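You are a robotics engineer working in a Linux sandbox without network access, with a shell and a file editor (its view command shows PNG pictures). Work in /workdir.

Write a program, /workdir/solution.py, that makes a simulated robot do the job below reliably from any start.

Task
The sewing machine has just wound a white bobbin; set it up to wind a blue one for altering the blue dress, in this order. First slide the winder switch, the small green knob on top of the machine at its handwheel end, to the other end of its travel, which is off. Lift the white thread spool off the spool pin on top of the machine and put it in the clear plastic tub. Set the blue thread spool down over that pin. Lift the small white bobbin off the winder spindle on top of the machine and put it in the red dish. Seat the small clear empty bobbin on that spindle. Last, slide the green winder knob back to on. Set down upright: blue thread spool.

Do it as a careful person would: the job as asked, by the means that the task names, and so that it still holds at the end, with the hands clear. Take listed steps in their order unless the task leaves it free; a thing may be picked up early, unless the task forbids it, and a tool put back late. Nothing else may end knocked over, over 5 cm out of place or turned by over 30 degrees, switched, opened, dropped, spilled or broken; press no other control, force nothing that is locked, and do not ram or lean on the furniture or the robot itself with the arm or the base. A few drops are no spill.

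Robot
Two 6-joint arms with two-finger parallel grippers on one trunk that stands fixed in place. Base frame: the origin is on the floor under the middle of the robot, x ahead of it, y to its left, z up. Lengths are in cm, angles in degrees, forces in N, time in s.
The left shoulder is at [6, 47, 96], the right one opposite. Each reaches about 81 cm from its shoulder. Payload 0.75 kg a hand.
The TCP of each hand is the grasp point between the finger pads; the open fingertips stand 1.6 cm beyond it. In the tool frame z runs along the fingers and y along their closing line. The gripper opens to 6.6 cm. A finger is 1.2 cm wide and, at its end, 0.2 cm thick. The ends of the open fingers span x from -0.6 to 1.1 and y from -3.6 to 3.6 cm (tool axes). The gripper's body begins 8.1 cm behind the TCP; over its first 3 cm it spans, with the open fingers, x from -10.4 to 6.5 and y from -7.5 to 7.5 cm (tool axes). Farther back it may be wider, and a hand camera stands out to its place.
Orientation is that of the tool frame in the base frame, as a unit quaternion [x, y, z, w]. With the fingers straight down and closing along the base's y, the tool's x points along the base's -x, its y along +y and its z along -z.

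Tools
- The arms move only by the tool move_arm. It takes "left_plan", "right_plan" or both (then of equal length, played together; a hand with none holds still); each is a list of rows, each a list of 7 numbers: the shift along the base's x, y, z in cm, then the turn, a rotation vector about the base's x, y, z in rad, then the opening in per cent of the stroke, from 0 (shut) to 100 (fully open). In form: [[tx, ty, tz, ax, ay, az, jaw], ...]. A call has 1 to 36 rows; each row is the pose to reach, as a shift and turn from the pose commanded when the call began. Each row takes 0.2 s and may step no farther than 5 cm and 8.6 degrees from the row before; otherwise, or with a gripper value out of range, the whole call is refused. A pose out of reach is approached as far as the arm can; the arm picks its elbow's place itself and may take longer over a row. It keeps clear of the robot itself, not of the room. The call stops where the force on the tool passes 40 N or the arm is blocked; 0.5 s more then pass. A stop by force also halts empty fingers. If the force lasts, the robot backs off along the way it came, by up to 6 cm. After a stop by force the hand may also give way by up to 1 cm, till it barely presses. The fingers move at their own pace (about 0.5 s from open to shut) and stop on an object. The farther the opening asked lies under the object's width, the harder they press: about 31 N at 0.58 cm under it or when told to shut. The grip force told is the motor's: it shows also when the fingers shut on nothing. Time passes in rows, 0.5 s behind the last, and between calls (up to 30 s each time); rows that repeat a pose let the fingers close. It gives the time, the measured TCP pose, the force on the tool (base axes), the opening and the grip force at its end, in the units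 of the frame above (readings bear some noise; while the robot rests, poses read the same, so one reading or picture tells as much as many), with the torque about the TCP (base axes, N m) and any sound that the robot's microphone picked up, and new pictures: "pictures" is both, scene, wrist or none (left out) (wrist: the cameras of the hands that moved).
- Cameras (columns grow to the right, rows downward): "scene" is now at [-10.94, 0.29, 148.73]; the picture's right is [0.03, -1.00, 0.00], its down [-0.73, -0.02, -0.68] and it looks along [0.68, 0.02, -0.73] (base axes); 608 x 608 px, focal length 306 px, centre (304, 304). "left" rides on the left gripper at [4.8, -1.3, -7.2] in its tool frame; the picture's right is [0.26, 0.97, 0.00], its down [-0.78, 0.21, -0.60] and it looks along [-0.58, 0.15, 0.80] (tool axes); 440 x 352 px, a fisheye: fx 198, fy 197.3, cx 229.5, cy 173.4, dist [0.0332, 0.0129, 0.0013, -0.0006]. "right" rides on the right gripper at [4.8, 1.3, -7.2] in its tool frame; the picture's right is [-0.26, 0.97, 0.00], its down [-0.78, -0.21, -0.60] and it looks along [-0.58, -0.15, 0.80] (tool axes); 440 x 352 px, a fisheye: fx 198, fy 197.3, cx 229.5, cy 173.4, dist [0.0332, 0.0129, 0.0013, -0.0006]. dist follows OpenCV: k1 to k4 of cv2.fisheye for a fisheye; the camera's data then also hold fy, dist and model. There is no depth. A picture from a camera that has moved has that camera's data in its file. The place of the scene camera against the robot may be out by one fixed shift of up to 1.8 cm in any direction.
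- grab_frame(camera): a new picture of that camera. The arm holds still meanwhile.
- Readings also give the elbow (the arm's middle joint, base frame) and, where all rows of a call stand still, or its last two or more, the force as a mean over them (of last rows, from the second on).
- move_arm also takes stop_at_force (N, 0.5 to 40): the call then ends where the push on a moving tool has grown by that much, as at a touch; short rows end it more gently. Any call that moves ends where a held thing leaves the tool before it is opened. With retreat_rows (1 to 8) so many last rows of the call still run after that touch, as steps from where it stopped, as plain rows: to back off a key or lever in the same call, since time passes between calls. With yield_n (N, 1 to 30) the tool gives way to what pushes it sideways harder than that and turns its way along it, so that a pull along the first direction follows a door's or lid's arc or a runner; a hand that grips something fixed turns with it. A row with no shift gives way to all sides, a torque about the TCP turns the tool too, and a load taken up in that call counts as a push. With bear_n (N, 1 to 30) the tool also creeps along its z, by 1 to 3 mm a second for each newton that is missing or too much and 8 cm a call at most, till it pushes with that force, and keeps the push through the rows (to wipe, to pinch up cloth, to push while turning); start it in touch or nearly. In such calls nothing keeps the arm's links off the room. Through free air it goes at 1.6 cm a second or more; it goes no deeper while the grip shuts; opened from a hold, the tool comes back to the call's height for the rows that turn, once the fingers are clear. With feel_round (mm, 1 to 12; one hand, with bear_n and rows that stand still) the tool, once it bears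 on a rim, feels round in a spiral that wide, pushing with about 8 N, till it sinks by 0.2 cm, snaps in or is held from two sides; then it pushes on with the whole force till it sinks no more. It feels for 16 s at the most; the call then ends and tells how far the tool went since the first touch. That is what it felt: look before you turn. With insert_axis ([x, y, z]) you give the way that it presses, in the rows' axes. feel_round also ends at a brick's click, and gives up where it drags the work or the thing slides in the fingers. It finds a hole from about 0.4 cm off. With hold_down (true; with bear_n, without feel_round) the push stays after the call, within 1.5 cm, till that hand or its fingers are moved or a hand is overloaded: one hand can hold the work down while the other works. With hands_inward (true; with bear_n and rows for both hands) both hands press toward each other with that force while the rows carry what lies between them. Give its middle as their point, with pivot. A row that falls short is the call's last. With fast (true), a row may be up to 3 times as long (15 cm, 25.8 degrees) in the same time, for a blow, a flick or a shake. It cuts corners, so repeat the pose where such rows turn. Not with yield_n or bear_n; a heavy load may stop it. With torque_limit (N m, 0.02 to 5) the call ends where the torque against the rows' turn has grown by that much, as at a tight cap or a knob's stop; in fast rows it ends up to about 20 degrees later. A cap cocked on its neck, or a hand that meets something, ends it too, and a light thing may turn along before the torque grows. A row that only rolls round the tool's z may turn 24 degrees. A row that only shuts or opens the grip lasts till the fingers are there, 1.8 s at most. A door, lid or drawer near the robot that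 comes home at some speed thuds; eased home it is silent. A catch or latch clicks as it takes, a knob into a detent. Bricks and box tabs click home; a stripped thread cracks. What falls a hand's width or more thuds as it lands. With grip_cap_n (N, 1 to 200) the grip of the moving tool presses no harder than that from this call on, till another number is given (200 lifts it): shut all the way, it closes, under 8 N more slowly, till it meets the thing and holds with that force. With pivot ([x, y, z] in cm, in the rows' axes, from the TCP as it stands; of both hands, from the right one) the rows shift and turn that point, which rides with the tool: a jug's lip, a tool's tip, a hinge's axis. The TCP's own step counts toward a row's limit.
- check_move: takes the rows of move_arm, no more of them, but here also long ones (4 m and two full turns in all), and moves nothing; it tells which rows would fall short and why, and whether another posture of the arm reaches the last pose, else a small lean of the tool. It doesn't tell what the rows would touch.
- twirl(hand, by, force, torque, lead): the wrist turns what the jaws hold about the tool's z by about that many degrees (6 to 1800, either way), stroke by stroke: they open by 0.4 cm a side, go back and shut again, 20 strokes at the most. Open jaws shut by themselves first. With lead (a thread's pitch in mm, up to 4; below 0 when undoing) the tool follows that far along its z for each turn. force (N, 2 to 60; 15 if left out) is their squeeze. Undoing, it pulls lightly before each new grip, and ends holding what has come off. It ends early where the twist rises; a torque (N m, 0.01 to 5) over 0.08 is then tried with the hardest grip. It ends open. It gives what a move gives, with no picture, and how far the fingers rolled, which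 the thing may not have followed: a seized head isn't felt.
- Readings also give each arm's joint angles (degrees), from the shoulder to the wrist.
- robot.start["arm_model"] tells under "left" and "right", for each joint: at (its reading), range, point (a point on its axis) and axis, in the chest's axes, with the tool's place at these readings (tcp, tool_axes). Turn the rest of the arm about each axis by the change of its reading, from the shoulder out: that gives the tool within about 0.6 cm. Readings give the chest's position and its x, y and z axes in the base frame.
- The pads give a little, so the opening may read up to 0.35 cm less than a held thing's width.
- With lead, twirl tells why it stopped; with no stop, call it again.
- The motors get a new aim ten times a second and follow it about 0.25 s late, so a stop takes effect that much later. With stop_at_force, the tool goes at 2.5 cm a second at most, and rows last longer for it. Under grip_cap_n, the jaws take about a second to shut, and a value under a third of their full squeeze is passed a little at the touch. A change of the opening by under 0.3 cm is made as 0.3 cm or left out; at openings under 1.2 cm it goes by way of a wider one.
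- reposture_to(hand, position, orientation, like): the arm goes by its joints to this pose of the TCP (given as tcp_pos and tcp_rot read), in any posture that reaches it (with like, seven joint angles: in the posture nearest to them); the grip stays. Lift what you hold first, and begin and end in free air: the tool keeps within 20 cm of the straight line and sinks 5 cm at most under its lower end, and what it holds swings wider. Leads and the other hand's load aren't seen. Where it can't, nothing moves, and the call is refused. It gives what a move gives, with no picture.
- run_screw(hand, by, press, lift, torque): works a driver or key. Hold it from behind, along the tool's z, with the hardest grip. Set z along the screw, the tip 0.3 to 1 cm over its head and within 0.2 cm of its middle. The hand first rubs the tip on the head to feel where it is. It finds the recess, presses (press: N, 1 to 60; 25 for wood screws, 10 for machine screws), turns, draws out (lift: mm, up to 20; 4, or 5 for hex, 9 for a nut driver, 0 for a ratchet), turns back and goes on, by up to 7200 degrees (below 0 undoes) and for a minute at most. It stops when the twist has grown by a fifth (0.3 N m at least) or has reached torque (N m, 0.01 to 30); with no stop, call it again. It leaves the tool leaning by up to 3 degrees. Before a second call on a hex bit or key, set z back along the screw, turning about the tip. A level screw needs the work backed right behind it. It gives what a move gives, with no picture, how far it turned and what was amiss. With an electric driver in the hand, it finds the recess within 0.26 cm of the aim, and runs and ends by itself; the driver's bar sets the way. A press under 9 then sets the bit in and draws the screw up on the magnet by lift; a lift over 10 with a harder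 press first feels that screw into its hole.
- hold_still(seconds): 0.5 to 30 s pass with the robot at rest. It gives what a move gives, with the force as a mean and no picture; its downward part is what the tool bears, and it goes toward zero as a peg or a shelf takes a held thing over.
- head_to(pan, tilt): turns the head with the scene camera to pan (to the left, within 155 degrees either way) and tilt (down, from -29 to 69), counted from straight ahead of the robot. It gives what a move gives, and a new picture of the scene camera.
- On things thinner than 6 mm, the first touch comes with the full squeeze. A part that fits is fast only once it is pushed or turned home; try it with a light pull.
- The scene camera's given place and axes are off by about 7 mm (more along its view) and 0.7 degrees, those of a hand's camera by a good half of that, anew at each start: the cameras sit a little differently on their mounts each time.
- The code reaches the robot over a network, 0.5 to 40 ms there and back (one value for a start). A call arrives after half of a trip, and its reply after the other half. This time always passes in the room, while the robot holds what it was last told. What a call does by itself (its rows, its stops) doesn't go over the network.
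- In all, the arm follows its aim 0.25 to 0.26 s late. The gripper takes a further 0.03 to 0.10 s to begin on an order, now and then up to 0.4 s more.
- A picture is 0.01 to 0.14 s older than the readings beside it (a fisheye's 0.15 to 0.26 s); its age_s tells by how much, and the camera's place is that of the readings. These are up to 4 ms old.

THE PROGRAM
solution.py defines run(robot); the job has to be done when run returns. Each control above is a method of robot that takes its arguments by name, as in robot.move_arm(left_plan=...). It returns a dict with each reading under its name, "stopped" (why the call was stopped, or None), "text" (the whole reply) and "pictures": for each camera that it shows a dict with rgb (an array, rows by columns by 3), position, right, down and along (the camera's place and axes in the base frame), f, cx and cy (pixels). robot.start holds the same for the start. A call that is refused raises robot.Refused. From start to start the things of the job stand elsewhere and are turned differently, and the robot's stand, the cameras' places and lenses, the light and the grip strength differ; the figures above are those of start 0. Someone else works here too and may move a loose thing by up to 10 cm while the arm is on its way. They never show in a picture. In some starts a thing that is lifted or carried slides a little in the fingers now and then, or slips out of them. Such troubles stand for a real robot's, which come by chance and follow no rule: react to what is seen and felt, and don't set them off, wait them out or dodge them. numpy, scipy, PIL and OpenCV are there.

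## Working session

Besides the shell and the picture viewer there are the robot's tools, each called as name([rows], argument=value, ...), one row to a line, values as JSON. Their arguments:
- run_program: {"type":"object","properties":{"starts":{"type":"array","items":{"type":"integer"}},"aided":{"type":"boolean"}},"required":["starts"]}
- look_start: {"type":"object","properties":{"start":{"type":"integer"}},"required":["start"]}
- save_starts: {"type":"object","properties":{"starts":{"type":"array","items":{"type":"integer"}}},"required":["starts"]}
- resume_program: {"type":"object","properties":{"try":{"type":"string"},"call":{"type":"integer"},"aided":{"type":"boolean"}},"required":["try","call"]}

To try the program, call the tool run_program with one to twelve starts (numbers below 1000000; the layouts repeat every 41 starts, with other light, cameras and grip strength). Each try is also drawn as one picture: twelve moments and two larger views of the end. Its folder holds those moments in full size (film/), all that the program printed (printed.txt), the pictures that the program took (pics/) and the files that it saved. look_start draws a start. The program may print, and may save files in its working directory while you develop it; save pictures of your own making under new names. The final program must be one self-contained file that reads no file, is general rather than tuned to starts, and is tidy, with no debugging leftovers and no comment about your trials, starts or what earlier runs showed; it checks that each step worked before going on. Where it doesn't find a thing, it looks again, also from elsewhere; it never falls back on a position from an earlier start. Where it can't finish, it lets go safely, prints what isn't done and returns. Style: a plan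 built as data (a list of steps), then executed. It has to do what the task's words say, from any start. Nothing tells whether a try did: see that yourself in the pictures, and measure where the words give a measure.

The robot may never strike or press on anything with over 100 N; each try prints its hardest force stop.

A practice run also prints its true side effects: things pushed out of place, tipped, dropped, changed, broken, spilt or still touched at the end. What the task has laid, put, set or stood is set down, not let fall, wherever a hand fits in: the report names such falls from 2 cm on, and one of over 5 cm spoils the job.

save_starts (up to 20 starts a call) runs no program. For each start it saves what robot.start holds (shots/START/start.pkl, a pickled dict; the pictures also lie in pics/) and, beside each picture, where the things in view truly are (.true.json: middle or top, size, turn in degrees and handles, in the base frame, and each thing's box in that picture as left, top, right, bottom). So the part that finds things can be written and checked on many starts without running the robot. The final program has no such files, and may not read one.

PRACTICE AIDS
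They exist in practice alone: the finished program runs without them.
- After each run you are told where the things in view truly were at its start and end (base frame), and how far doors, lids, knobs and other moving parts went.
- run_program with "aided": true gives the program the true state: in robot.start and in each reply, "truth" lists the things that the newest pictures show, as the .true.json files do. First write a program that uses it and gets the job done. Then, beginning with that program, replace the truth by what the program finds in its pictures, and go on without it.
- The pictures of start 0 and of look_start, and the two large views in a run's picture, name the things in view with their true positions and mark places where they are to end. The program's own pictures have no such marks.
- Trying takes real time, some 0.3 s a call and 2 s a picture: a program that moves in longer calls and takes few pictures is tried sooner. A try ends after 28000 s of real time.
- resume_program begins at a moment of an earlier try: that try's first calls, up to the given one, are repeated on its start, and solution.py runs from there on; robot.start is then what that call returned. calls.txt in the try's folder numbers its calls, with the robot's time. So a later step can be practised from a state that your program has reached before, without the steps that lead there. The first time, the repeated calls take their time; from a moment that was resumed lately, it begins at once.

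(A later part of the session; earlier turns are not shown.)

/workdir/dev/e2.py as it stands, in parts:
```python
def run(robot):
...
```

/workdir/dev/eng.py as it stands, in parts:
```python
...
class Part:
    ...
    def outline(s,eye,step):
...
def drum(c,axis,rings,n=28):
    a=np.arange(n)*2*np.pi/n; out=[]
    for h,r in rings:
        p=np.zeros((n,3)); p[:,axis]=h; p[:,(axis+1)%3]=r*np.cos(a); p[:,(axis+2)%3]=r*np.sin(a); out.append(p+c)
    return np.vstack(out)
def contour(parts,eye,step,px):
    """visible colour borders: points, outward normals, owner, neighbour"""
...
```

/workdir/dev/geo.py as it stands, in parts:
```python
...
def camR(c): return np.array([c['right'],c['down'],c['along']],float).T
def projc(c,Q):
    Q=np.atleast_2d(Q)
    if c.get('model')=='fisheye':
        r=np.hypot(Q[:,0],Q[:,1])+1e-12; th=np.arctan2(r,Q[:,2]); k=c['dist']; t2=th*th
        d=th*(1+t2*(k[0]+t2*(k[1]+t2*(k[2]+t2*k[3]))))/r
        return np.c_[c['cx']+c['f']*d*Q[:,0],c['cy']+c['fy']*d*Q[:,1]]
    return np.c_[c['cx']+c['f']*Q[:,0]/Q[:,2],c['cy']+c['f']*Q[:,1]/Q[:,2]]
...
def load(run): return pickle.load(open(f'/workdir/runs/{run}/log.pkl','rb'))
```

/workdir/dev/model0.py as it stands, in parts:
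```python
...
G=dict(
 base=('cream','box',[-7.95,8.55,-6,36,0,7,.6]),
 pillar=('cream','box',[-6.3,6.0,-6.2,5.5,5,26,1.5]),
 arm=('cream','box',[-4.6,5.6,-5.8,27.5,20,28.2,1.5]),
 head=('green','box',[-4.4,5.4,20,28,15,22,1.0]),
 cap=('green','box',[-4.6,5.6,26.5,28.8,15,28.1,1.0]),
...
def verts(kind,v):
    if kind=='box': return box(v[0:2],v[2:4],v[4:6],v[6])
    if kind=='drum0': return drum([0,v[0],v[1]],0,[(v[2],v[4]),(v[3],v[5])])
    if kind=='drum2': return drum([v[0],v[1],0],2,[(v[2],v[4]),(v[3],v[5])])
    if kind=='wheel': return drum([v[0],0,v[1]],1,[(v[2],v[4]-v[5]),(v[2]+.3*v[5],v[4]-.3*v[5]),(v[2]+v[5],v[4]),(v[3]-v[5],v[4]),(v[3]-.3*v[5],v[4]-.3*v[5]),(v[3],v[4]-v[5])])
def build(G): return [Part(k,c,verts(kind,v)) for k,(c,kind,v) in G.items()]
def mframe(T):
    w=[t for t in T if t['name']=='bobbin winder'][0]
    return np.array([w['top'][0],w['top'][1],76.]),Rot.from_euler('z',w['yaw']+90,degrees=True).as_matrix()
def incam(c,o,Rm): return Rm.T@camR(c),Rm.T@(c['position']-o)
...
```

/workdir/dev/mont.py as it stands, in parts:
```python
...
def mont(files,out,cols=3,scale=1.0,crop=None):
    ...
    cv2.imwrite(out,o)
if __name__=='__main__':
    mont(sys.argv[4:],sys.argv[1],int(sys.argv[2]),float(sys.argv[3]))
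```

View /tmp/m.png

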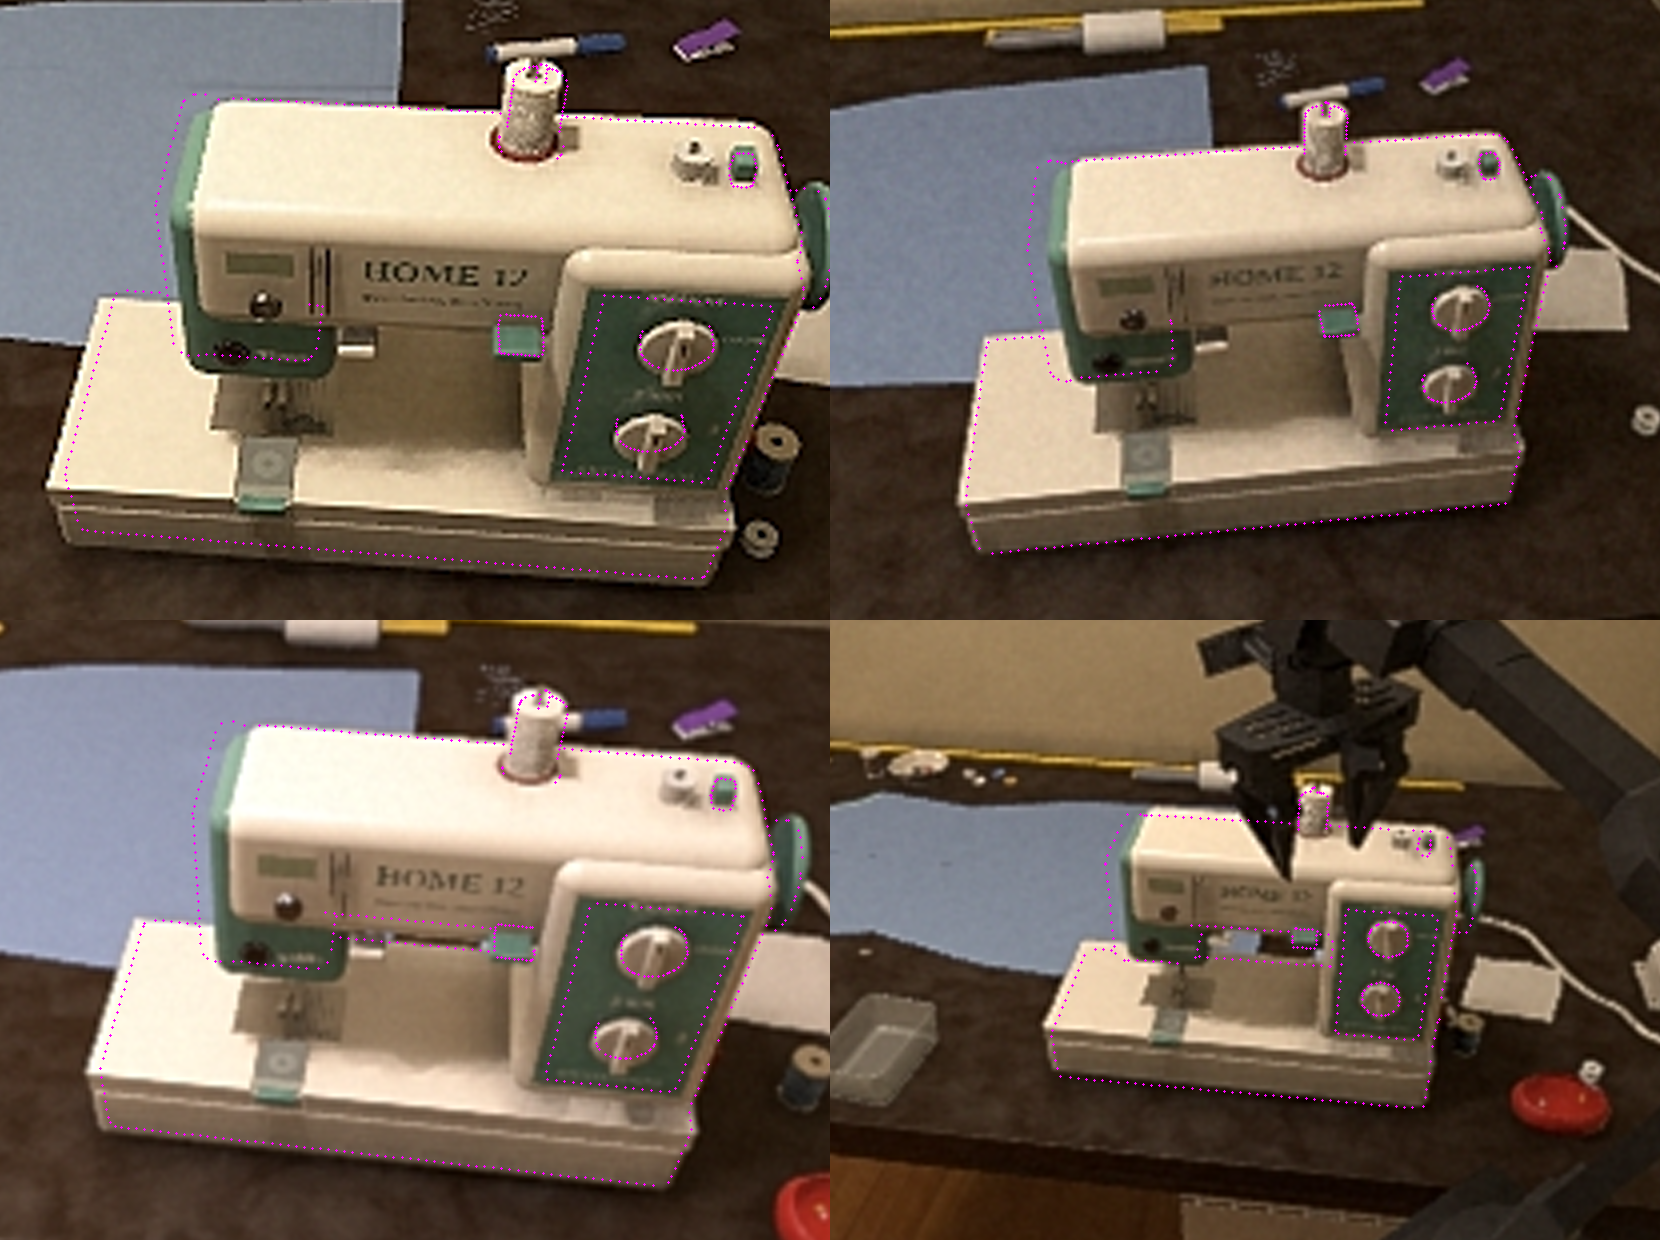

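```bash
cd /workdir; cat > /tmp/a.py <<'EOF'
import sys; sys.path.insert(0,'dev')
from geo import *; from mont import mont
L=load('004_start16')
out=[]
for tag,cmd,r in L:
    if tag in('jaw100','jaw45'):
        print(tag,r['right_width'])
        im=cv2.resize(r['pictures']['right']['rgb'][:,:,::-1],None,fx=3,fy=3,interpolation=cv2.INTER_CUBIC)
        im=(255*(im/255.)**.5).astype(np.uint8)
        for x in range(0,440,40):
            for y in range(0,352,40): cv2.drawMarker(im,(x*3+1,y*3+1),(0,255,0),0,5)
        out.append(im[300:])
    if tag.startswith('jaw'): print(tag,r['right_width'])
mont(out,'/tmp/m.png',1)
EOF
python3 /tmp/a.py
```

```text
jaw70 4.6
jaw45 3.0
jaw45 3.0
jaw30 1.99
jaw15 1.01
jaw0 0.0
jaw100 6.59
jaw100 6.59
```

View /tmp/m.png

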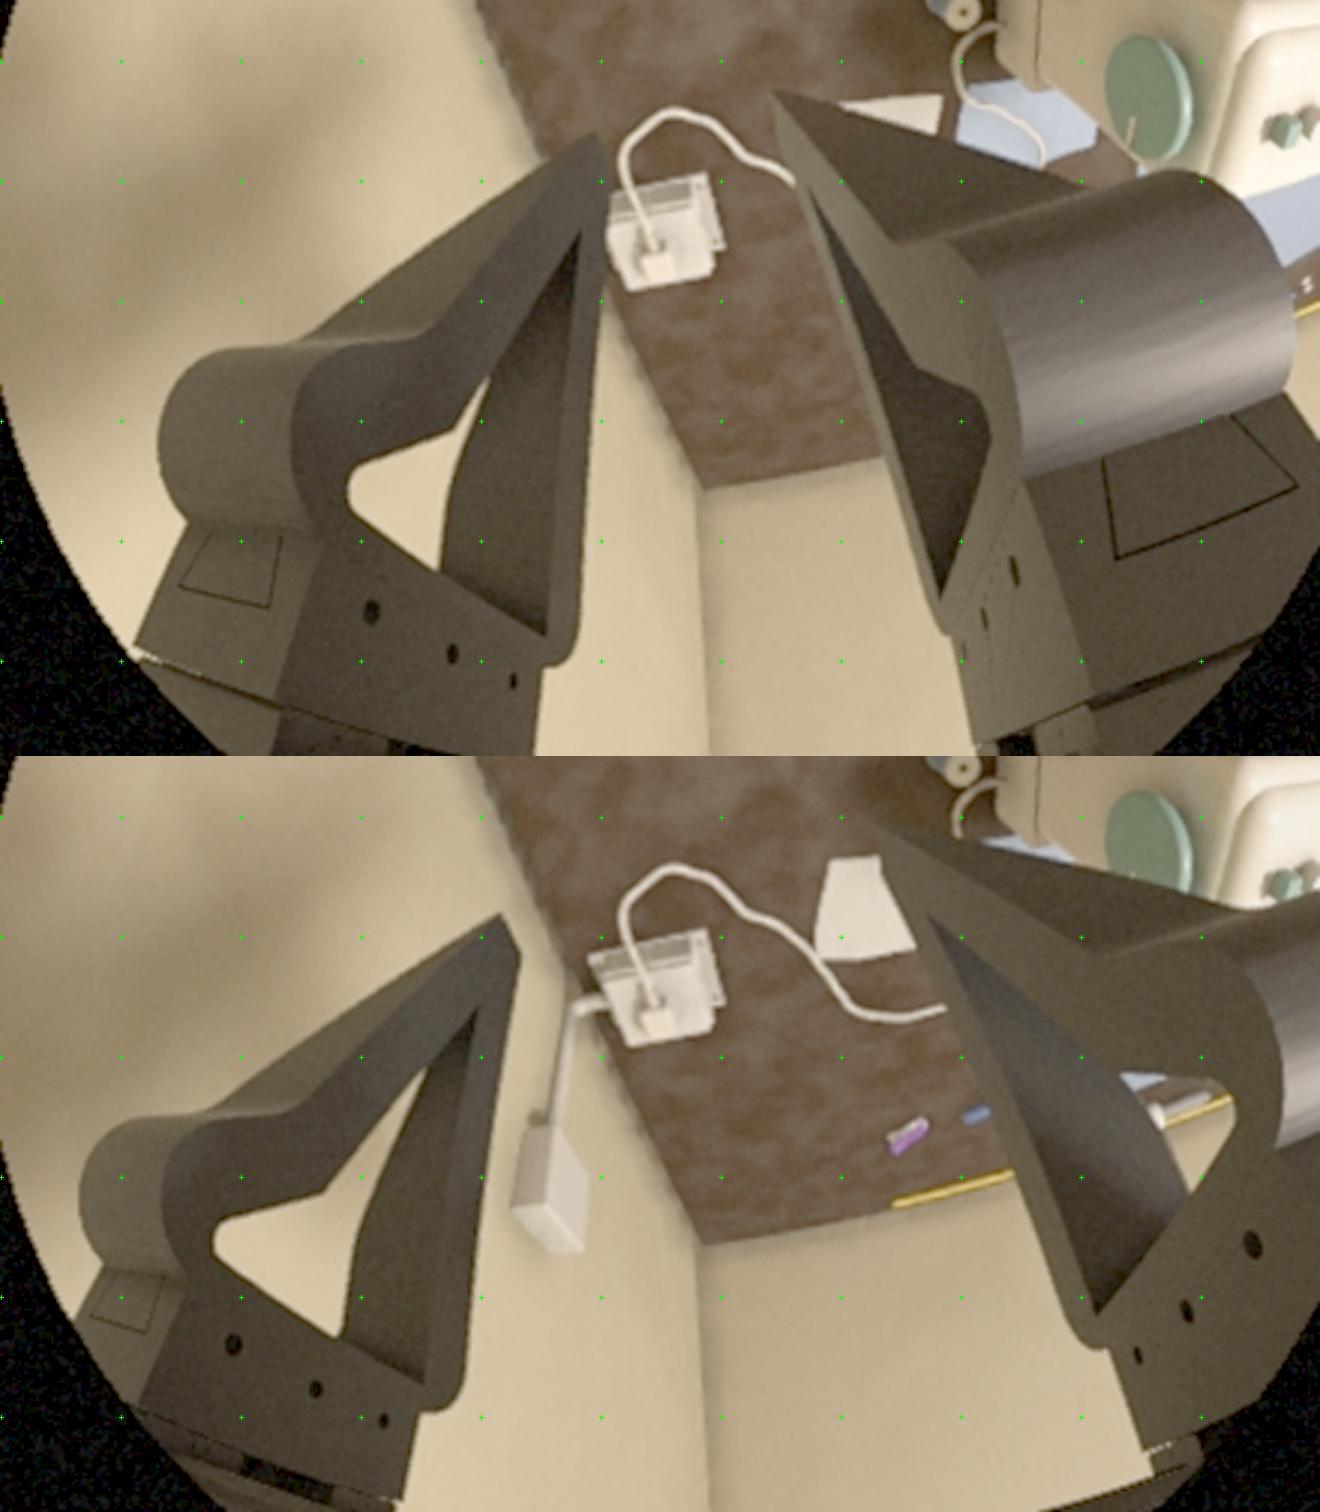

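```bash
cd /workdir; cat > /tmp/a.py <<'EOF'
import sys; sys.path.insert(0,'dev')
from geo import *
from scipy.optimize import least_squares
L=load('004_start16')
Rs=[];ts=[]
for h in('right','left'):
  Rs=[];ts=[]
  for tag,cmd,r in L:
    if h in r['pictures'] and h+'_tcp_pos' in r:
        c=r['pictures'][h];R=Rot.from_quat(r[h+'_tcp_rot']).as_matrix()
        Rs.append(R.T@camR(c));ts.append(R.T@(c['position']-r[h+'_tcp_pos']))
  print(h,np.mean(Rs,0).round(4).T,np.mean(ts,0).round(3),np.std(ts,0).round(3))
  if h=='right': R0=Rot.from_matrix(Rs).mean().as_matrix();t0=np.mean(ts,0);cam=c
pts=dict(A=[(594,133),(774,90),(500,913),(876,826)],B=[(606,170),None,(520,958),None],C=[(581,232),(812,197),(478,1008),(928,912)],D=[(545,636),(940,600),(423,1385),(1097,1313)],
E=[(425,338),(893,242),(295,1110),(1095,955)],H1=[(372,612),(1014,570),(234,1344),(1253,1244)],H2=[(452,653),(984,618),(316,1389),(1187,1311)],H3=[(513,680),(964,650),(384,1420),(1138,1355)],
F=[(574,640),(945,630),(462,1390),(1075,1330)],G=[(300,342),(1088,188),(205,1113),(1235,908)],K=[(188,523),(1285,393),(105,1268),None],K2=[(322,540),(1025,478),(185,1275),(1280,1148)],M=[(133,645),None,(72,1322),None],N=[(545,668),(952,635),(420,1412),(1110,1347)],O=[(272,750),(1090,692),(140,1410),None])
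for k,obs in pts.items():
    def res(p):
        e=[]
        for i,o in enumerate(obs):
            if o is None: continue
            w=3.0 if i<2 else 6.59; s=-1 if i%2==0 else 1
            u=np.array([(o[0]+.5)/3-.5,(o[1]-(756 if i>=2 else 0)+.5)/3-.5+100])
            e+=list(projc(cam,(np.array([p[0],s*(w/2+p[1]),p[2]])-t0)@R0)[0]-u)
        return e
    s=least_squares(res,[0,0,-2]); print(k,s.x.round(2),np.round(s.fun,1))
EOF
python3 /tmp/a.py
```

```text
right [[-2.546e-01  9.671e-01 -4.000e-04]
 [-7.763e-01 -2.046e-01 -5.962e-01]
 [-5.766e-01 -1.515e-01  8.029e-01]] [ 4.822  1.26  -7.223] [0.018 0.014 0.017]
left [[ 2.570e-01  9.664e-01 -1.000e-04]
 [-7.753e-01  2.062e-01 -5.970e-01]
 [-5.769e-01  1.535e-01  8.023e-01]] [ 4.883 -1.251 -7.342] [0.029 0.051 0.02 ]
A [0.59 0.08 1.83] [-0.4  0.1 -0.4  0.2  0.5  0.1  0.4 -0.4]
B [-0.29  0.12  1.82] [ 0.4  1.7 -0.4 -1.8]
C [-0.1   0.26 -0.13] [-0.2  0.9 -0.8 -3.7  0.5  1.5  0.1  1.6]
D [-1.81  0.69 -5.5 ] [ 0.5  0.4 -0.1 -0.2 -0.2  0.1  0.3 -0.3]
E [ 1.7   0.58 -3.76] [-0.1 -1.4  0.2  1.1 -0.1 -0.1  0.1  0.1]
H1 [ 1.01  0.79 -6.16] [-0.2  0.6 -0.1 -0.3 -0.2  1.  -0.5 -0.8]
H2 [-0.14  0.76 -6.16] [ 0.3  0.7 -0.1 -0.2 -0.2  0.7  0.  -0.9]
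H3 [-1.3   0.74 -6.16] [ 0.6  0.7 -0.3 -0.6 -0.2  0.9  0.4 -0.9]
F [-2.91  0.82 -5.37] [ 0.6  3.  -1.6 -5.9 -0.1  3.1  1.2  0.5]
G [ 1.72  2.37 -3.61] [ 0.1  0.1 -0.7 -0.1  1.1 -0.1  1.6 -0.4]
K [ 1.67  2.7  -5.86] [-0.1  1.8 -0.6 -1.5 -0.3  0.6]
K2 [ 1.75  0.8  -5.87] [-1.   0.6 -0.4 -0.6  0.5  2.4 -0.6 -1.3]
M [ 1.67  2.75 -6.82] [ 2.6 -7.1 -3.7  8.4]
N [-1.98  0.76 -5.86] [-0.1  0.4 -0.2 -0.4  0.1  0.8 -0.  -0.6]
O [ 1.61  0.81 -7.14] [  1.9 -11.6   1.7   6.4   0.3   3.3]
```

```bash
cd /workdir; cat >> dev/eng.py <<'EOF'

from scipy.ndimage import gaussian_filter1d, map_coordinates
GAMMA=1.0
class View:
    def __init__(s,c):
        s.c=c; s.rgb=c['rgb'].astype(np.float32); s.h,s.w=s.rgb.shape[:2]
        s.px=1/c['f']
        lg=np.log(cv2.GaussianBlur(s.rgb,(0,0),.7)+12)
        s.feat=np.dstack([(lg[...,0]*.6+lg[...,1]*.4)/.6,(lg[...,1]-lg[...,0])/.22]).astype(np.float32)
        s.lin=(255*(s.rgb/255)**GAMMA).astype(np.float32)
        v,u=np.mgrid[:s.h,:s.w]
        s.ok=(u>1)&(v>1)&(u<s.w-2)&(v<s.h-2)
        if c.get('model')=='fisheye': s.ok&=np.hypot(u-c['cx'],v-c['cy'])<222
    def hide(s,parts,R,t,margin):
        m=np.zeros((s.h,s.w),np.uint8)
        for p in parts:
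            P,_,_=p.outline(t,4*s.px)
            if len(P):
                u=projc(s.c,(P-t)@R); c=u.mean(0); u=u[np.argsort(np.arctan2(*(u-c).T))]
                cv2.fillPoly(m,[np.round(u).astype(np.int32)],1)
        s.ok&=cv2.dilate(m,cv2.getStructuringElement(cv2.MORPH_ELLIPSE,(2*margin+1,)*2))==0
    def valid(s,u):
        i=np.clip(np.round(u).astype(int),0,[s.w-1,s.h-1]); return s.ok[i[...,1],i[...,0]]
def sample(img,u): return cv2.remap(img,u[...,0].astype(np.float32),u[...,1].astype(np.float32),cv2.INTER_LINEAR,borderMode=cv2.BORDER_REPLICATE)
def weights(a,b):
    """feature mix that is larger inside (a) than outside (b)"""
    if a=='green': return (0,1)
    if b=='green': return (0,-1)
    if a=='red': return (0,-.7)
    if b=='red': return (0,.7)
    if a=='black': return (-1,0)
    if a=='metal': return (-1.3,0) if b!='none' else (0,0)
    if a=='white' and b=='cream': return (0,0)
    return (1,0)
def border(view,parts,R,t,step=3):
    P,N,O,B,I=contour(parts,t,step*view.px,view.px)
    col=[p.colour for p in parts]+['none']
    W=np.array([weights(col[a],col[b]) for a,b in zip(O,B)],float).reshape(-1,2)
    k=np.abs(W).sum(1)>0
    return P[k],N[k],W[k],O[k],I[k]
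def place(view,P,N,R,t):
    u=projc(view.c,(P-t)@R); d=np.linalg.norm(P-t,axis=1)[:,None]
    T=np.cross(N,(P-t)/d)
    tg=projc(view.c,(P+T*d*1e-3-t)@R)-u; tg/=np.linalg.norm(tg,axis=1,keepdims=True)
    n=np.c_[-tg[:,1],tg[:,0]]; o=projc(view.c,(P+N*d*1e-3-t)@R)-u
    return u,n*np.sign((n*o).sum(1))[:,None]
def edges(view,u,n,W,reach):
    s=np.arange(-reach-3,reach+3.1,.5); tg=np.c_[-n[:,1],n[:,0]]
    pts=u[:,None]+n[:,None]*s[None,:,None]
    prof=lambda img:sum(sample(img,pts+tg[:,None]*k) for k in(-1,0,1))/3
    f=(prof(view.feat)*W[:,None]).sum(2); c=prof(view.lin); ok=view.valid(pts)
    j=np.arange(6,len(s)-6)
    step=f[:,j-3]-f[:,j+3]
    dc=c[:,j-4]-c[:,j+4]; dc/=np.linalg.norm(dc,axis=2,keepdims=True)+1e-6
    g=-gaussian_filter1d(c,1.2,axis=1,order=1)
    g0,g1,g2=[(g[:,j+k]*dc).sum(2) for k in(-1,0,1)]
    peak=(g1>=g0)&(g1>g2)&(g1>0)&ok[:,j-4]&ok[:,j+4]
    q=np.where(peak,np.clip(step,0,1.)*(step>.22),0)
    best=(q*np.exp(-.5*(s[j]/(.7*reach))**2)).argmax(1); r=np.arange(len(u))
    off=s[j][best]+.5*np.clip(.5*(g0-g2)[r,best]/np.minimum((g0-2*g1+g2)[r,best],-1e-6),-.6,.6)
    return off,q[r,best]
def moved(R,t,x): return Rot.from_rotvec(x[:3]).as_matrix()@R,t+x[3:]
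def jac(view,P,n,R,t):
    u=projc(view.c,(P-t)@R); J=[]
    for k in range(6):
        x=np.zeros(6);x[k]=1e-4; R2,t2=moved(R,t,x); J.append(((projc(view.c,(P-t2)@R2)-u)*n).sum(1)/1e-4)
    return np.array(J).T
def coarse(view,parts,R,t,span,res=1.):
    P,N,W,O,_=border(view,parts,R,t,5)
    u,n=place(view,P,N,R,t); k=(np.abs(u-[view.w/2,view.h/2])<[view.w/2+20,view.h/2+20]).all(1); P,n,W,O=P[k],n[k],W[k],O[k]
    feat=cv2.GaussianBlur(view.feat,(0,0),1.2*res); best=[]
    g=np.arange(-span,span+.01,res); Q=(P-t)@R
    for roll in np.arange(-span,span+.01,2*res):
        rv=np.radians([[a,b,roll] for a in g for b in g]); Rs=Rot.from_rotvec(rv).as_matrix()
        u=projc(view.c,np.einsum('pi,kij->kpj',Q,Rs).reshape(-1,3)).reshape(len(rv),-1,2)
        a,b=u-n*2.5*res,u+n*2.5*res
        sc=np.clip(((sample(feat,a)-sample(feat,b))*W).sum(2),-.5,1)
        ok=view.valid(a)&view.valid(b)
        sc=np.where(ok,sc,.15).sum(1)/len(P); i=sc.argmax(); best.append((sc[i],Rs[i]))
    sc,D=max(best,key=lambda b:b[0]); return R@D,sc
def refine(view,parts,R,t,R0,t0,sig,reaches=(8,5,3,2,2)):
    Pi=np.diag(1/np.array(sig)**2)
    for reach in reaches:
        P,N,W,O,I=border(view,parts,R,t); u,n=place(view,P,N,R,t); k=view.valid(u)
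        P,N,W,O,I,u,n=[a[k] for a in(P,N,W,O,I,u,n)]
        off,q=edges(view,u,n,W,reach); J=jac(view,P,n,R,t)
        x0=np.r_[Rot.from_matrix(R0@R.T).as_rotvec(),t0-t]; x=np.zeros(6)
        for it in range(8):
            sc=max(.5,reach*.6**(it+1)); r=off-J@x; w=q/(1+(r/sc)**2)**2/1.
            H=J.T@(J*w[:,None])+Pi; x=np.linalg.solve(H,J.T@(w*off)+Pi@x0)
        R,t=moved(R,t,x)
    r=off-J@x
    return R,t,dict(P=P,n=n,u=u,off=off,q=q,r=r,O=O,I=I,H=H,W=W,inl=((np.abs(r)<1)&(q>0)).mean(),N=len(r))
def finger_parts(width,F=None):
    out=[]
    for s in(-1,1):
        f=lambda pts:np.array(pts,float)*[1,s,1]+[0,s*width/2,0]
        out.append(Part('tip','black',f([[.57,.05,1.7],[-.32,.05,1.7],[.57,.2,1.7],[-.32,.2,1.7],[1.7,.58,-3.7],[1.72,2.37,-3.6],[-2.4,.75,-5.4],[-2.4,2.5,-5.4],[1.7,.75,-5.4],[1.7,2.5,-5.4]])))
        out.append(Part('knuckle','black',f(drum([1.4,0,-4.9],1,[(.7,1.1),(2.7,1.1)],16))))
        out.append(Part('root','black',f([[x,y,z] for x in(-2,1.7) for y in(.78,2.7) for z in(-5.4,-9)])))
    return out
EOF
cat > dev/data.py <<'EOF'
from model0 import *
def views(run,cams=('right','left','scene')):
    L=load(run); T=L[0][2].get('truth')
    if T is None:
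        import json; T=json.load(open(f'/workdir/shots/{int(run.split("start")[1].split("_")[0])%41}/pics/000_scene.true.json'))['things']
    o,Rm=mframe(T); last=None
    for tag,cmd,r in L:
        if 'right_tcp_pos' in r: last=r
        for h,c in r['pictures'].items():
            if h in cams: yield dict(tag=tag,h=h,c=c,r=last,o=o,Rm=Rm,cmd=cmd,run=run)
def mount(d):
    r,h,c=d['r'],d['h'],d['c'];R=Rot.from_quat(r[h+'_tcp_rot']).as_matrix()
    return R.T@camR(c),R.T@(c['position']-r[h+'_tcp_pos'])
def mkview(d):
    v=View(d['c'])
    if d['h']!='scene': v.hide(finger_parts(d['r'][d['h']+'_width']),*mount(d),7)
    return v
def show(v,res,sc=2):
    im=v.c['rgb'][:,:,::-1].copy(); im[~v.ok]=im[~v.ok]//2+np.array([40,0,0],np.uint8)
    im=cv2.resize(im,None,fx=sc,fy=sc,interpolation=cv2.INTER_CUBIC)
    for u,n,off,r,q in zip(res['u'],res['n'],res['off'],res['r'],res['q']):
        p=u+n*(off-r); col=(0,255,0) if q>0 and abs(r)<1 else (0,0,255) if q>0 else (255,0,255)
        cv2.circle(im,tuple(int(a) for a in (p+.5)*sc),1,col,-1)
    return im
EOF
cat > /tmp/a.py <<'EOF'
import sys; sys.path.insert(0,'dev')
from data import *; from mont import mont
import time
G['base'][2][-1]=.3; G['cap'][2][:]=[-4.4,5.4,25.5,27.9,14,27.6,1.0]; G['arm'][2][:]=[-4.6,5.6,-5.6,26.8,19.3,28.2,1.3]; G['head'][2][:]=[-4.4,5.4,18.8,27,14,22,1.0]
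G['panel'][2][:]=[-6.35,-6.2,-4.7,4.9,8.5,25,.05];G['wheel'][2][:]=[.5,22.8,-8.4,-7.1,3.6,.4]
parts=build(G); out=[]
for d in views('004_start4',('right','left')):
    if d['tag'] not in('a','b','c','c2','e','f2','g','h','i','j','lb','ld') : continue
    t0=time.time()
    v=mkview(d); R0,p0=incam(d['c'],d['o'],d['Rm'])
    R,sc=coarse(v,parts,R0,p0,8)
    R,p,res=refine(v,parts,R,p0,R0,p0,[.08]*3+[1]*3)
    print(d['tag'],round(sc,2),round(res['inl'],2),res['N'],np.degrees(Rot.from_matrix(R@R0.T).as_rotvec()).round(1),(p-p0).round(2),round(time.time()-t0,1))
    out.append(cv2.resize(show(v,res)[:480][::-1,::-1],None,fx=.72,fy=.72,interpolation=cv2.INTER_AREA))
mont(out,'/tmp/m.png',3)
EOF
python3 /tmp/a.py
```

```text
a 0.34 0.55 244 [-1.9  0.9  2.9] [ 0.15 -0.61  0.58] 0.7
b 0.38 0.45 395 [-2.1  0.2  3.3] [ 0.35 -0.83  0.12] 0.7
c 0.31 0.41 425 [-2.5 -1.   2.6] [ 0.13 -0.69 -0.05] 0.6
c2 0.36 0.5 303 [ 0.  -1.1  2.8] [ 0.6  -0.22 -0.6 ] 0.4
e 0.45 0.59 314 [-2.9 -2.1  2.8] [ 0.28 -0.92 -0.6 ] 0.5
f2 0.48 0.82 258 [-1.8 -1.8  3. ] [ 0.36 -1.02 -0.58] 0.6
g 0.44 0.54 336 [-2.4  0.9  3.3] [ 0.71 -0.45  0.73] 0.5
h 0.35 0.54 214 [-1.2 -0.5  2.7] [-0.03 -0.16  0.42] 0.3
i 0.34 0.52 233 [-2.2 -0.3  3.6] [ 0.13 -0.61  0.75] 0.5
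j 0.38 0.52 252 [-1.2 -0.2  4.1] [ 0.74 -0.62  0.61] 0.5
lb 0.43 0.46 274 [0.7 3.6 2.4] [ 0.92  0.05 -0.08] 0.5
ld 0.35 0.41 308 [1.6 4.6 4.5] [ 0.07 -0.1   0.45] 0.6
```

View /tmp/m.png

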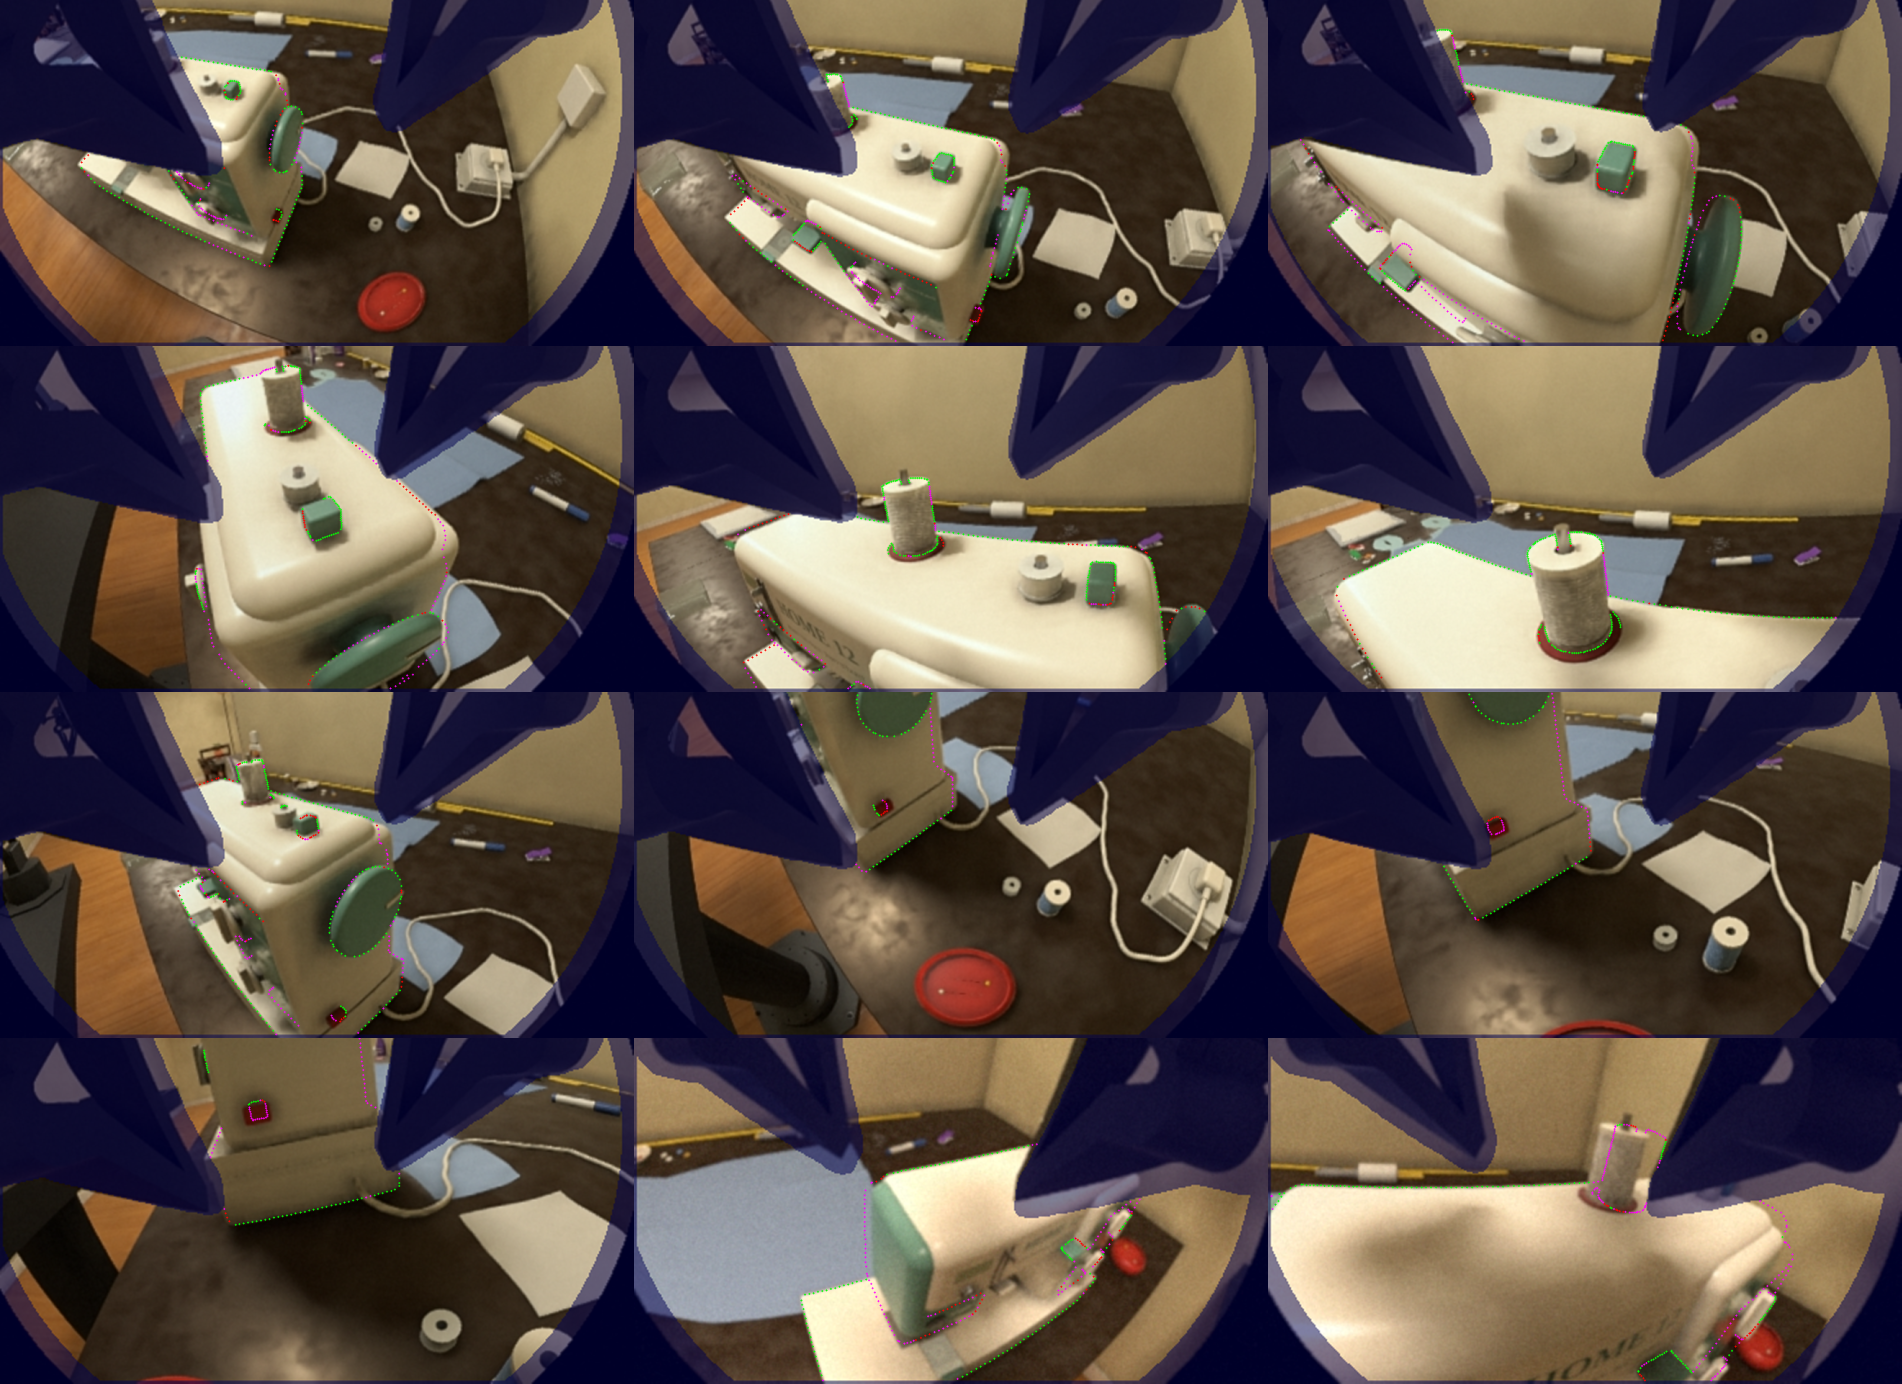

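```bash
cd /workdir; cat > dev/ba.py <<'EOF'
import sys; sys.path.insert(0,'/workdir/dev')
from data import *
import eng
def bundle(G,D,fixed,reaches,psig=.5,extra=None):
    keys=[(k,i) for k in G for i in range(len(G[k][2])) if (k,i) not in fixed and G[k][0]!='hide']
    th0=np.array([G[k][2][i] for k,i in keys],float); names=list(G)
    for reach in reaches:
        parts=build(G); dV={}
        for j,(k,i) in enumerate(keys):
            v=list(G[k][2]); v[i]+=1e-3; dV[j]=(verts(G[k][1],v)-parts[names.index(k)].pts)/1e-3
        blocks=[]
        for d in D:
            v=d['v']; pp=parts+d.get('extra',[])
            R,p,res=refine(v,pp,d['R'],d['p'],d['R0'],d['p0'],d['sig'],(reach,))
            d['R'],d['p'],d['res']=R,p,res
            P,N,W,O,I=border(v,pp,R,p); u,n=place(v,P,N,R,p); k=v.valid(u)
            P,N,W,O,I,u,n=[a[k] for a in(P,N,W,O,I,u,n)]
            off,q=edges(v,u,n,W,reach); J=jac(v,P,n,R,p); A=np.zeros((len(P),len(keys)))
            ia,ib,uu=I[:,0].astype(int),I[:,1].astype(int),I[:,2:]
            for j,(kk,i) in enumerate(keys):
                m=O==names.index(kk)
                if m.any(): A[m,j]=-(J[m,3:]*((1-uu[m])*dV[j][ia[m]]+uu[m]*dV[j][ib[m]])).sum(1)
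            blocks.append([J,A,off,q,np.r_[Rot.from_matrix(d['R0']@R.T).as_rotvec(),d['p0']-p],np.diag(1/np.array(d['sig'])**2),np.zeros(6),O])
        th=np.array([G[k][2][i] for k,i in keys],float); dth=np.zeros(len(keys))
        for it in range(6):
            sc=max(.5,reach*.7**(it+1)); S=np.eye(len(keys))/psig**2*4; b=(th0-th)/psig**2*4; keep=[]
            for J,A,off,q,x0,Pi,x,_ in blocks:
                r=off-J@x-A@dth; w=q/(1+(r/sc)**2)**2
                H=J.T@(J*w[:,None])+Pi; C=J.T@(A*w[:,None]); g=J.T@(w*off)+Pi@x0; Hi=np.linalg.inv(H)
                S+=A.T@(A*w[:,None])-C.T@Hi@C; b+=A.T@(w*off)-C.T@Hi@g; keep.append((Hi,C,g))
            dth=np.linalg.solve(S,b)
            for bl,(Hi,C,g) in zip(blocks,keep): bl[6]=Hi@(g-C@dth)
        for d,bl in zip(D,blocks): d['R'],d['p']=moved(d['R'],d['p'],bl[6])
        for (k,i),v in zip(keys,th+dth): G[k][2][i]=round(float(v),3)
        for k in G:
            if G[k][1]=='box': G[k][2][6]=max(G[k][2][6],.03)
        r=np.concatenate([(bl[2]-bl[0]@bl[6]-bl[1]@dth) for bl in blocks]); q=np.concatenate([bl[3] for bl in blocks]); O=np.concatenate([bl[7] for bl in blocks])
        print(reach,'inl',np.mean((abs(r)<1)&(q>0)).round(3),'mad',np.median(abs(r[q>0])).round(3),flush=True)
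    for i,k in enumerate(names):
        m=O==i
        if m.any(): print(f'{k:8s}',G[k][2],m.sum(),np.mean((abs(r[m])<1)&(q[m]>0)).round(2),np.median(abs(r[m&(q>0)])).round(2))
def prep(runs,G,cams=('right','left','scene')):
    parts=build(G); D=[]
    for run in runs:
        for d in views(run,cams):
            if d['tag'].startswith(('see','jaw','lh','lg','home')): continue
            v=mkview(d); R0,p0=incam(d['c'],d['o'],d['Rm']); sig=[.08]*3+[.7]*3 if d['h']!='scene' else [.02]*3+[1.5]*3
            try:
                R,sc=coarse(v,parts,R0,p0,8 if d['h']!='scene' else 3,1 if d['h']!='scene' else .5)
                R,p,res=refine(v,parts,R,p0,R0,p0,sig)
            except Exception as e: continue
            if res['N']<100: continue
            d.update(v=v,R=R,p=p,R0=R0,p0=p0,sig=sig,res=res); D.append(d)
    return D
if __name__=='__main__':
    G['base'][2][:]=[-7.7,8.3,-5.8,35.8,0,5.5,.4]; G['bed']=('cream','box',[-7.95,8.55,-6,36,5.3,7,.3])
    G['cap'][2][:]=[-4.4,5.4,25,27.6,14,27.6,1.0]; G['arm'][2][:]=[-4.6,5.6,-5.3,26.6,19.3,28.2,1.3]; G['head'][2][:]=[-4.3,5.3,18.8,26.6,14,22,1.0]
    G['panel'][2][:]=[-6.35,-6.2,-4.7,4.9,8.5,25,.05];G['wheel'][2][:]=[.5,22.8,-8.4,-7.3,3.7,.4]
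    G['pillar'][2][:]=[-6.3,7,-6.1,6.1,5,26.5,1.5]; G['power'][2][:]=[-3.8,-2.2,-7.1,-6.1,9.6,11.2,.1]; G['felt'][2][4:]=[2,2];G['felt'][2][2]=28.15
    G['knob'][2][:]=[-.7,.7,-3.25,-2.15,28.15,29.6,.2]
    G['bar1']=('hide','box',[-8.2,-6.3,-.4,.8,20,24.2,.2]);G['bar2']=('hide','box',[-8.2,-6.3,-.4,.8,12.4,16.6,.2])
    G['pin'][2][3]=33.6;G['spindle'][2][3]=30.1
    fixed={('base',4),('base',5),('bed',4),('pillar',4),('felt',0),('felt',1),('spool',0),('spool',1),('spool',2),('spool',3),('pin',0),('pin',1),('pin',2),('spindle',0),('spindle',1),('spindle',2),('panel',1),('panel',6),('wheel',0),('wheel',1),('dial1',0),('dial1',1),('dial2',0),('dial2',1),('bed',2),('bed',3)}
    D=prep(['003_start0','004_start4','004_start2','004_start16'],G); print(len(D))
    bundle(G,D,fixed,(8,6,5,4,3,3,2,2))
    pickle.dump(G,open('/workdir/dev/G1.pkl','wb'))
    for d in D: d.pop('v')
    pickle.dump(D,open('/tmp/D1.pkl','wb'))
EOF
time python3 dev/ba.py
```

```text
101
8 inl 0.739 mad 0.19
6 inl 0.778 mad 0.159
5 inl 0.757 mad 0.163
4 inl 0.774 mad 0.154
3 inl 0.779 mad 0.144
3 inl 0.777 mad 0.144
2 inl 0.778 mad 0.138
2 inl 0.779 mad 0.138
base     [-7.892, 8.789, -6.039, 36.186, 0, 5.5, 1.117] 3815 0.88 0.08
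pillar   [-6.211, 7.048, -6.04, 6.347, 5, 26.928, 1.39] 2516 0.62 0.12
arm      [-4.97, 5.783, -5.503, 26.483, 19.131, 28.141, 1.707] 4653 0.84 0.13
head     [-4.435, 5.3, 18.445, 26.62, 14.126, 22.0, 1.126] 650 0.49 0.17
cap      [-4.504, 5.347, 25.002, 27.276, 13.926, 27.586, 1.415] 1139 0.84 0.19
panel    [-6.242, -6.2, -4.762, 5.208, 8.901, 25.37, 0.05] 3275 0.71 0.12
dial1    [0.2, 22.1, -7.231, -6.507, 2.041, 1.578] 1053 0.76 0.19
dial2    [0.2, 14.5, -7.234, -6.919, 2.045, 1.886] 625 0.88 0.14
wheel    [0.5, 22.8, -8.409, -7.46, 3.611, 0.35] 2668 0.78 0.19
power    [-3.919, -1.953, -7.135, -6.116, 9.594, 10.969, 0.265] 968 0.88 0.18
lever    [-7.202, -5.117, 7.076, 9.681, 20.38, 21.175, 0.301] 1336 0.75 0.22
knob     [-0.783, 0.807, -3.313, -2.127, 28.175, 29.533, 0.228] 2081 0.83 0.16
felt     [2, 8.5, 28.124, 28.229, 1.863, 1.873] 851 0.97 0.1
spool    [2, 8.5, 28.3, 32.5, 1.45, 1.432] 3779 0.69 0.18
pin      [2, 8.5, 28.3, 33.6, 0.396, 0.245] 274 0.85 0.17
spindle  [0, 0, 28.3, 29.926, 0.251, 0.218] 11 0.36 0.25
bed      [-7.927, 8.565, -6, 36, 5.3, 7.334, 0.03] 1657 0.79 0.1
real	2m59.095s
user	4m28.672s
sys	0m5.083s
```

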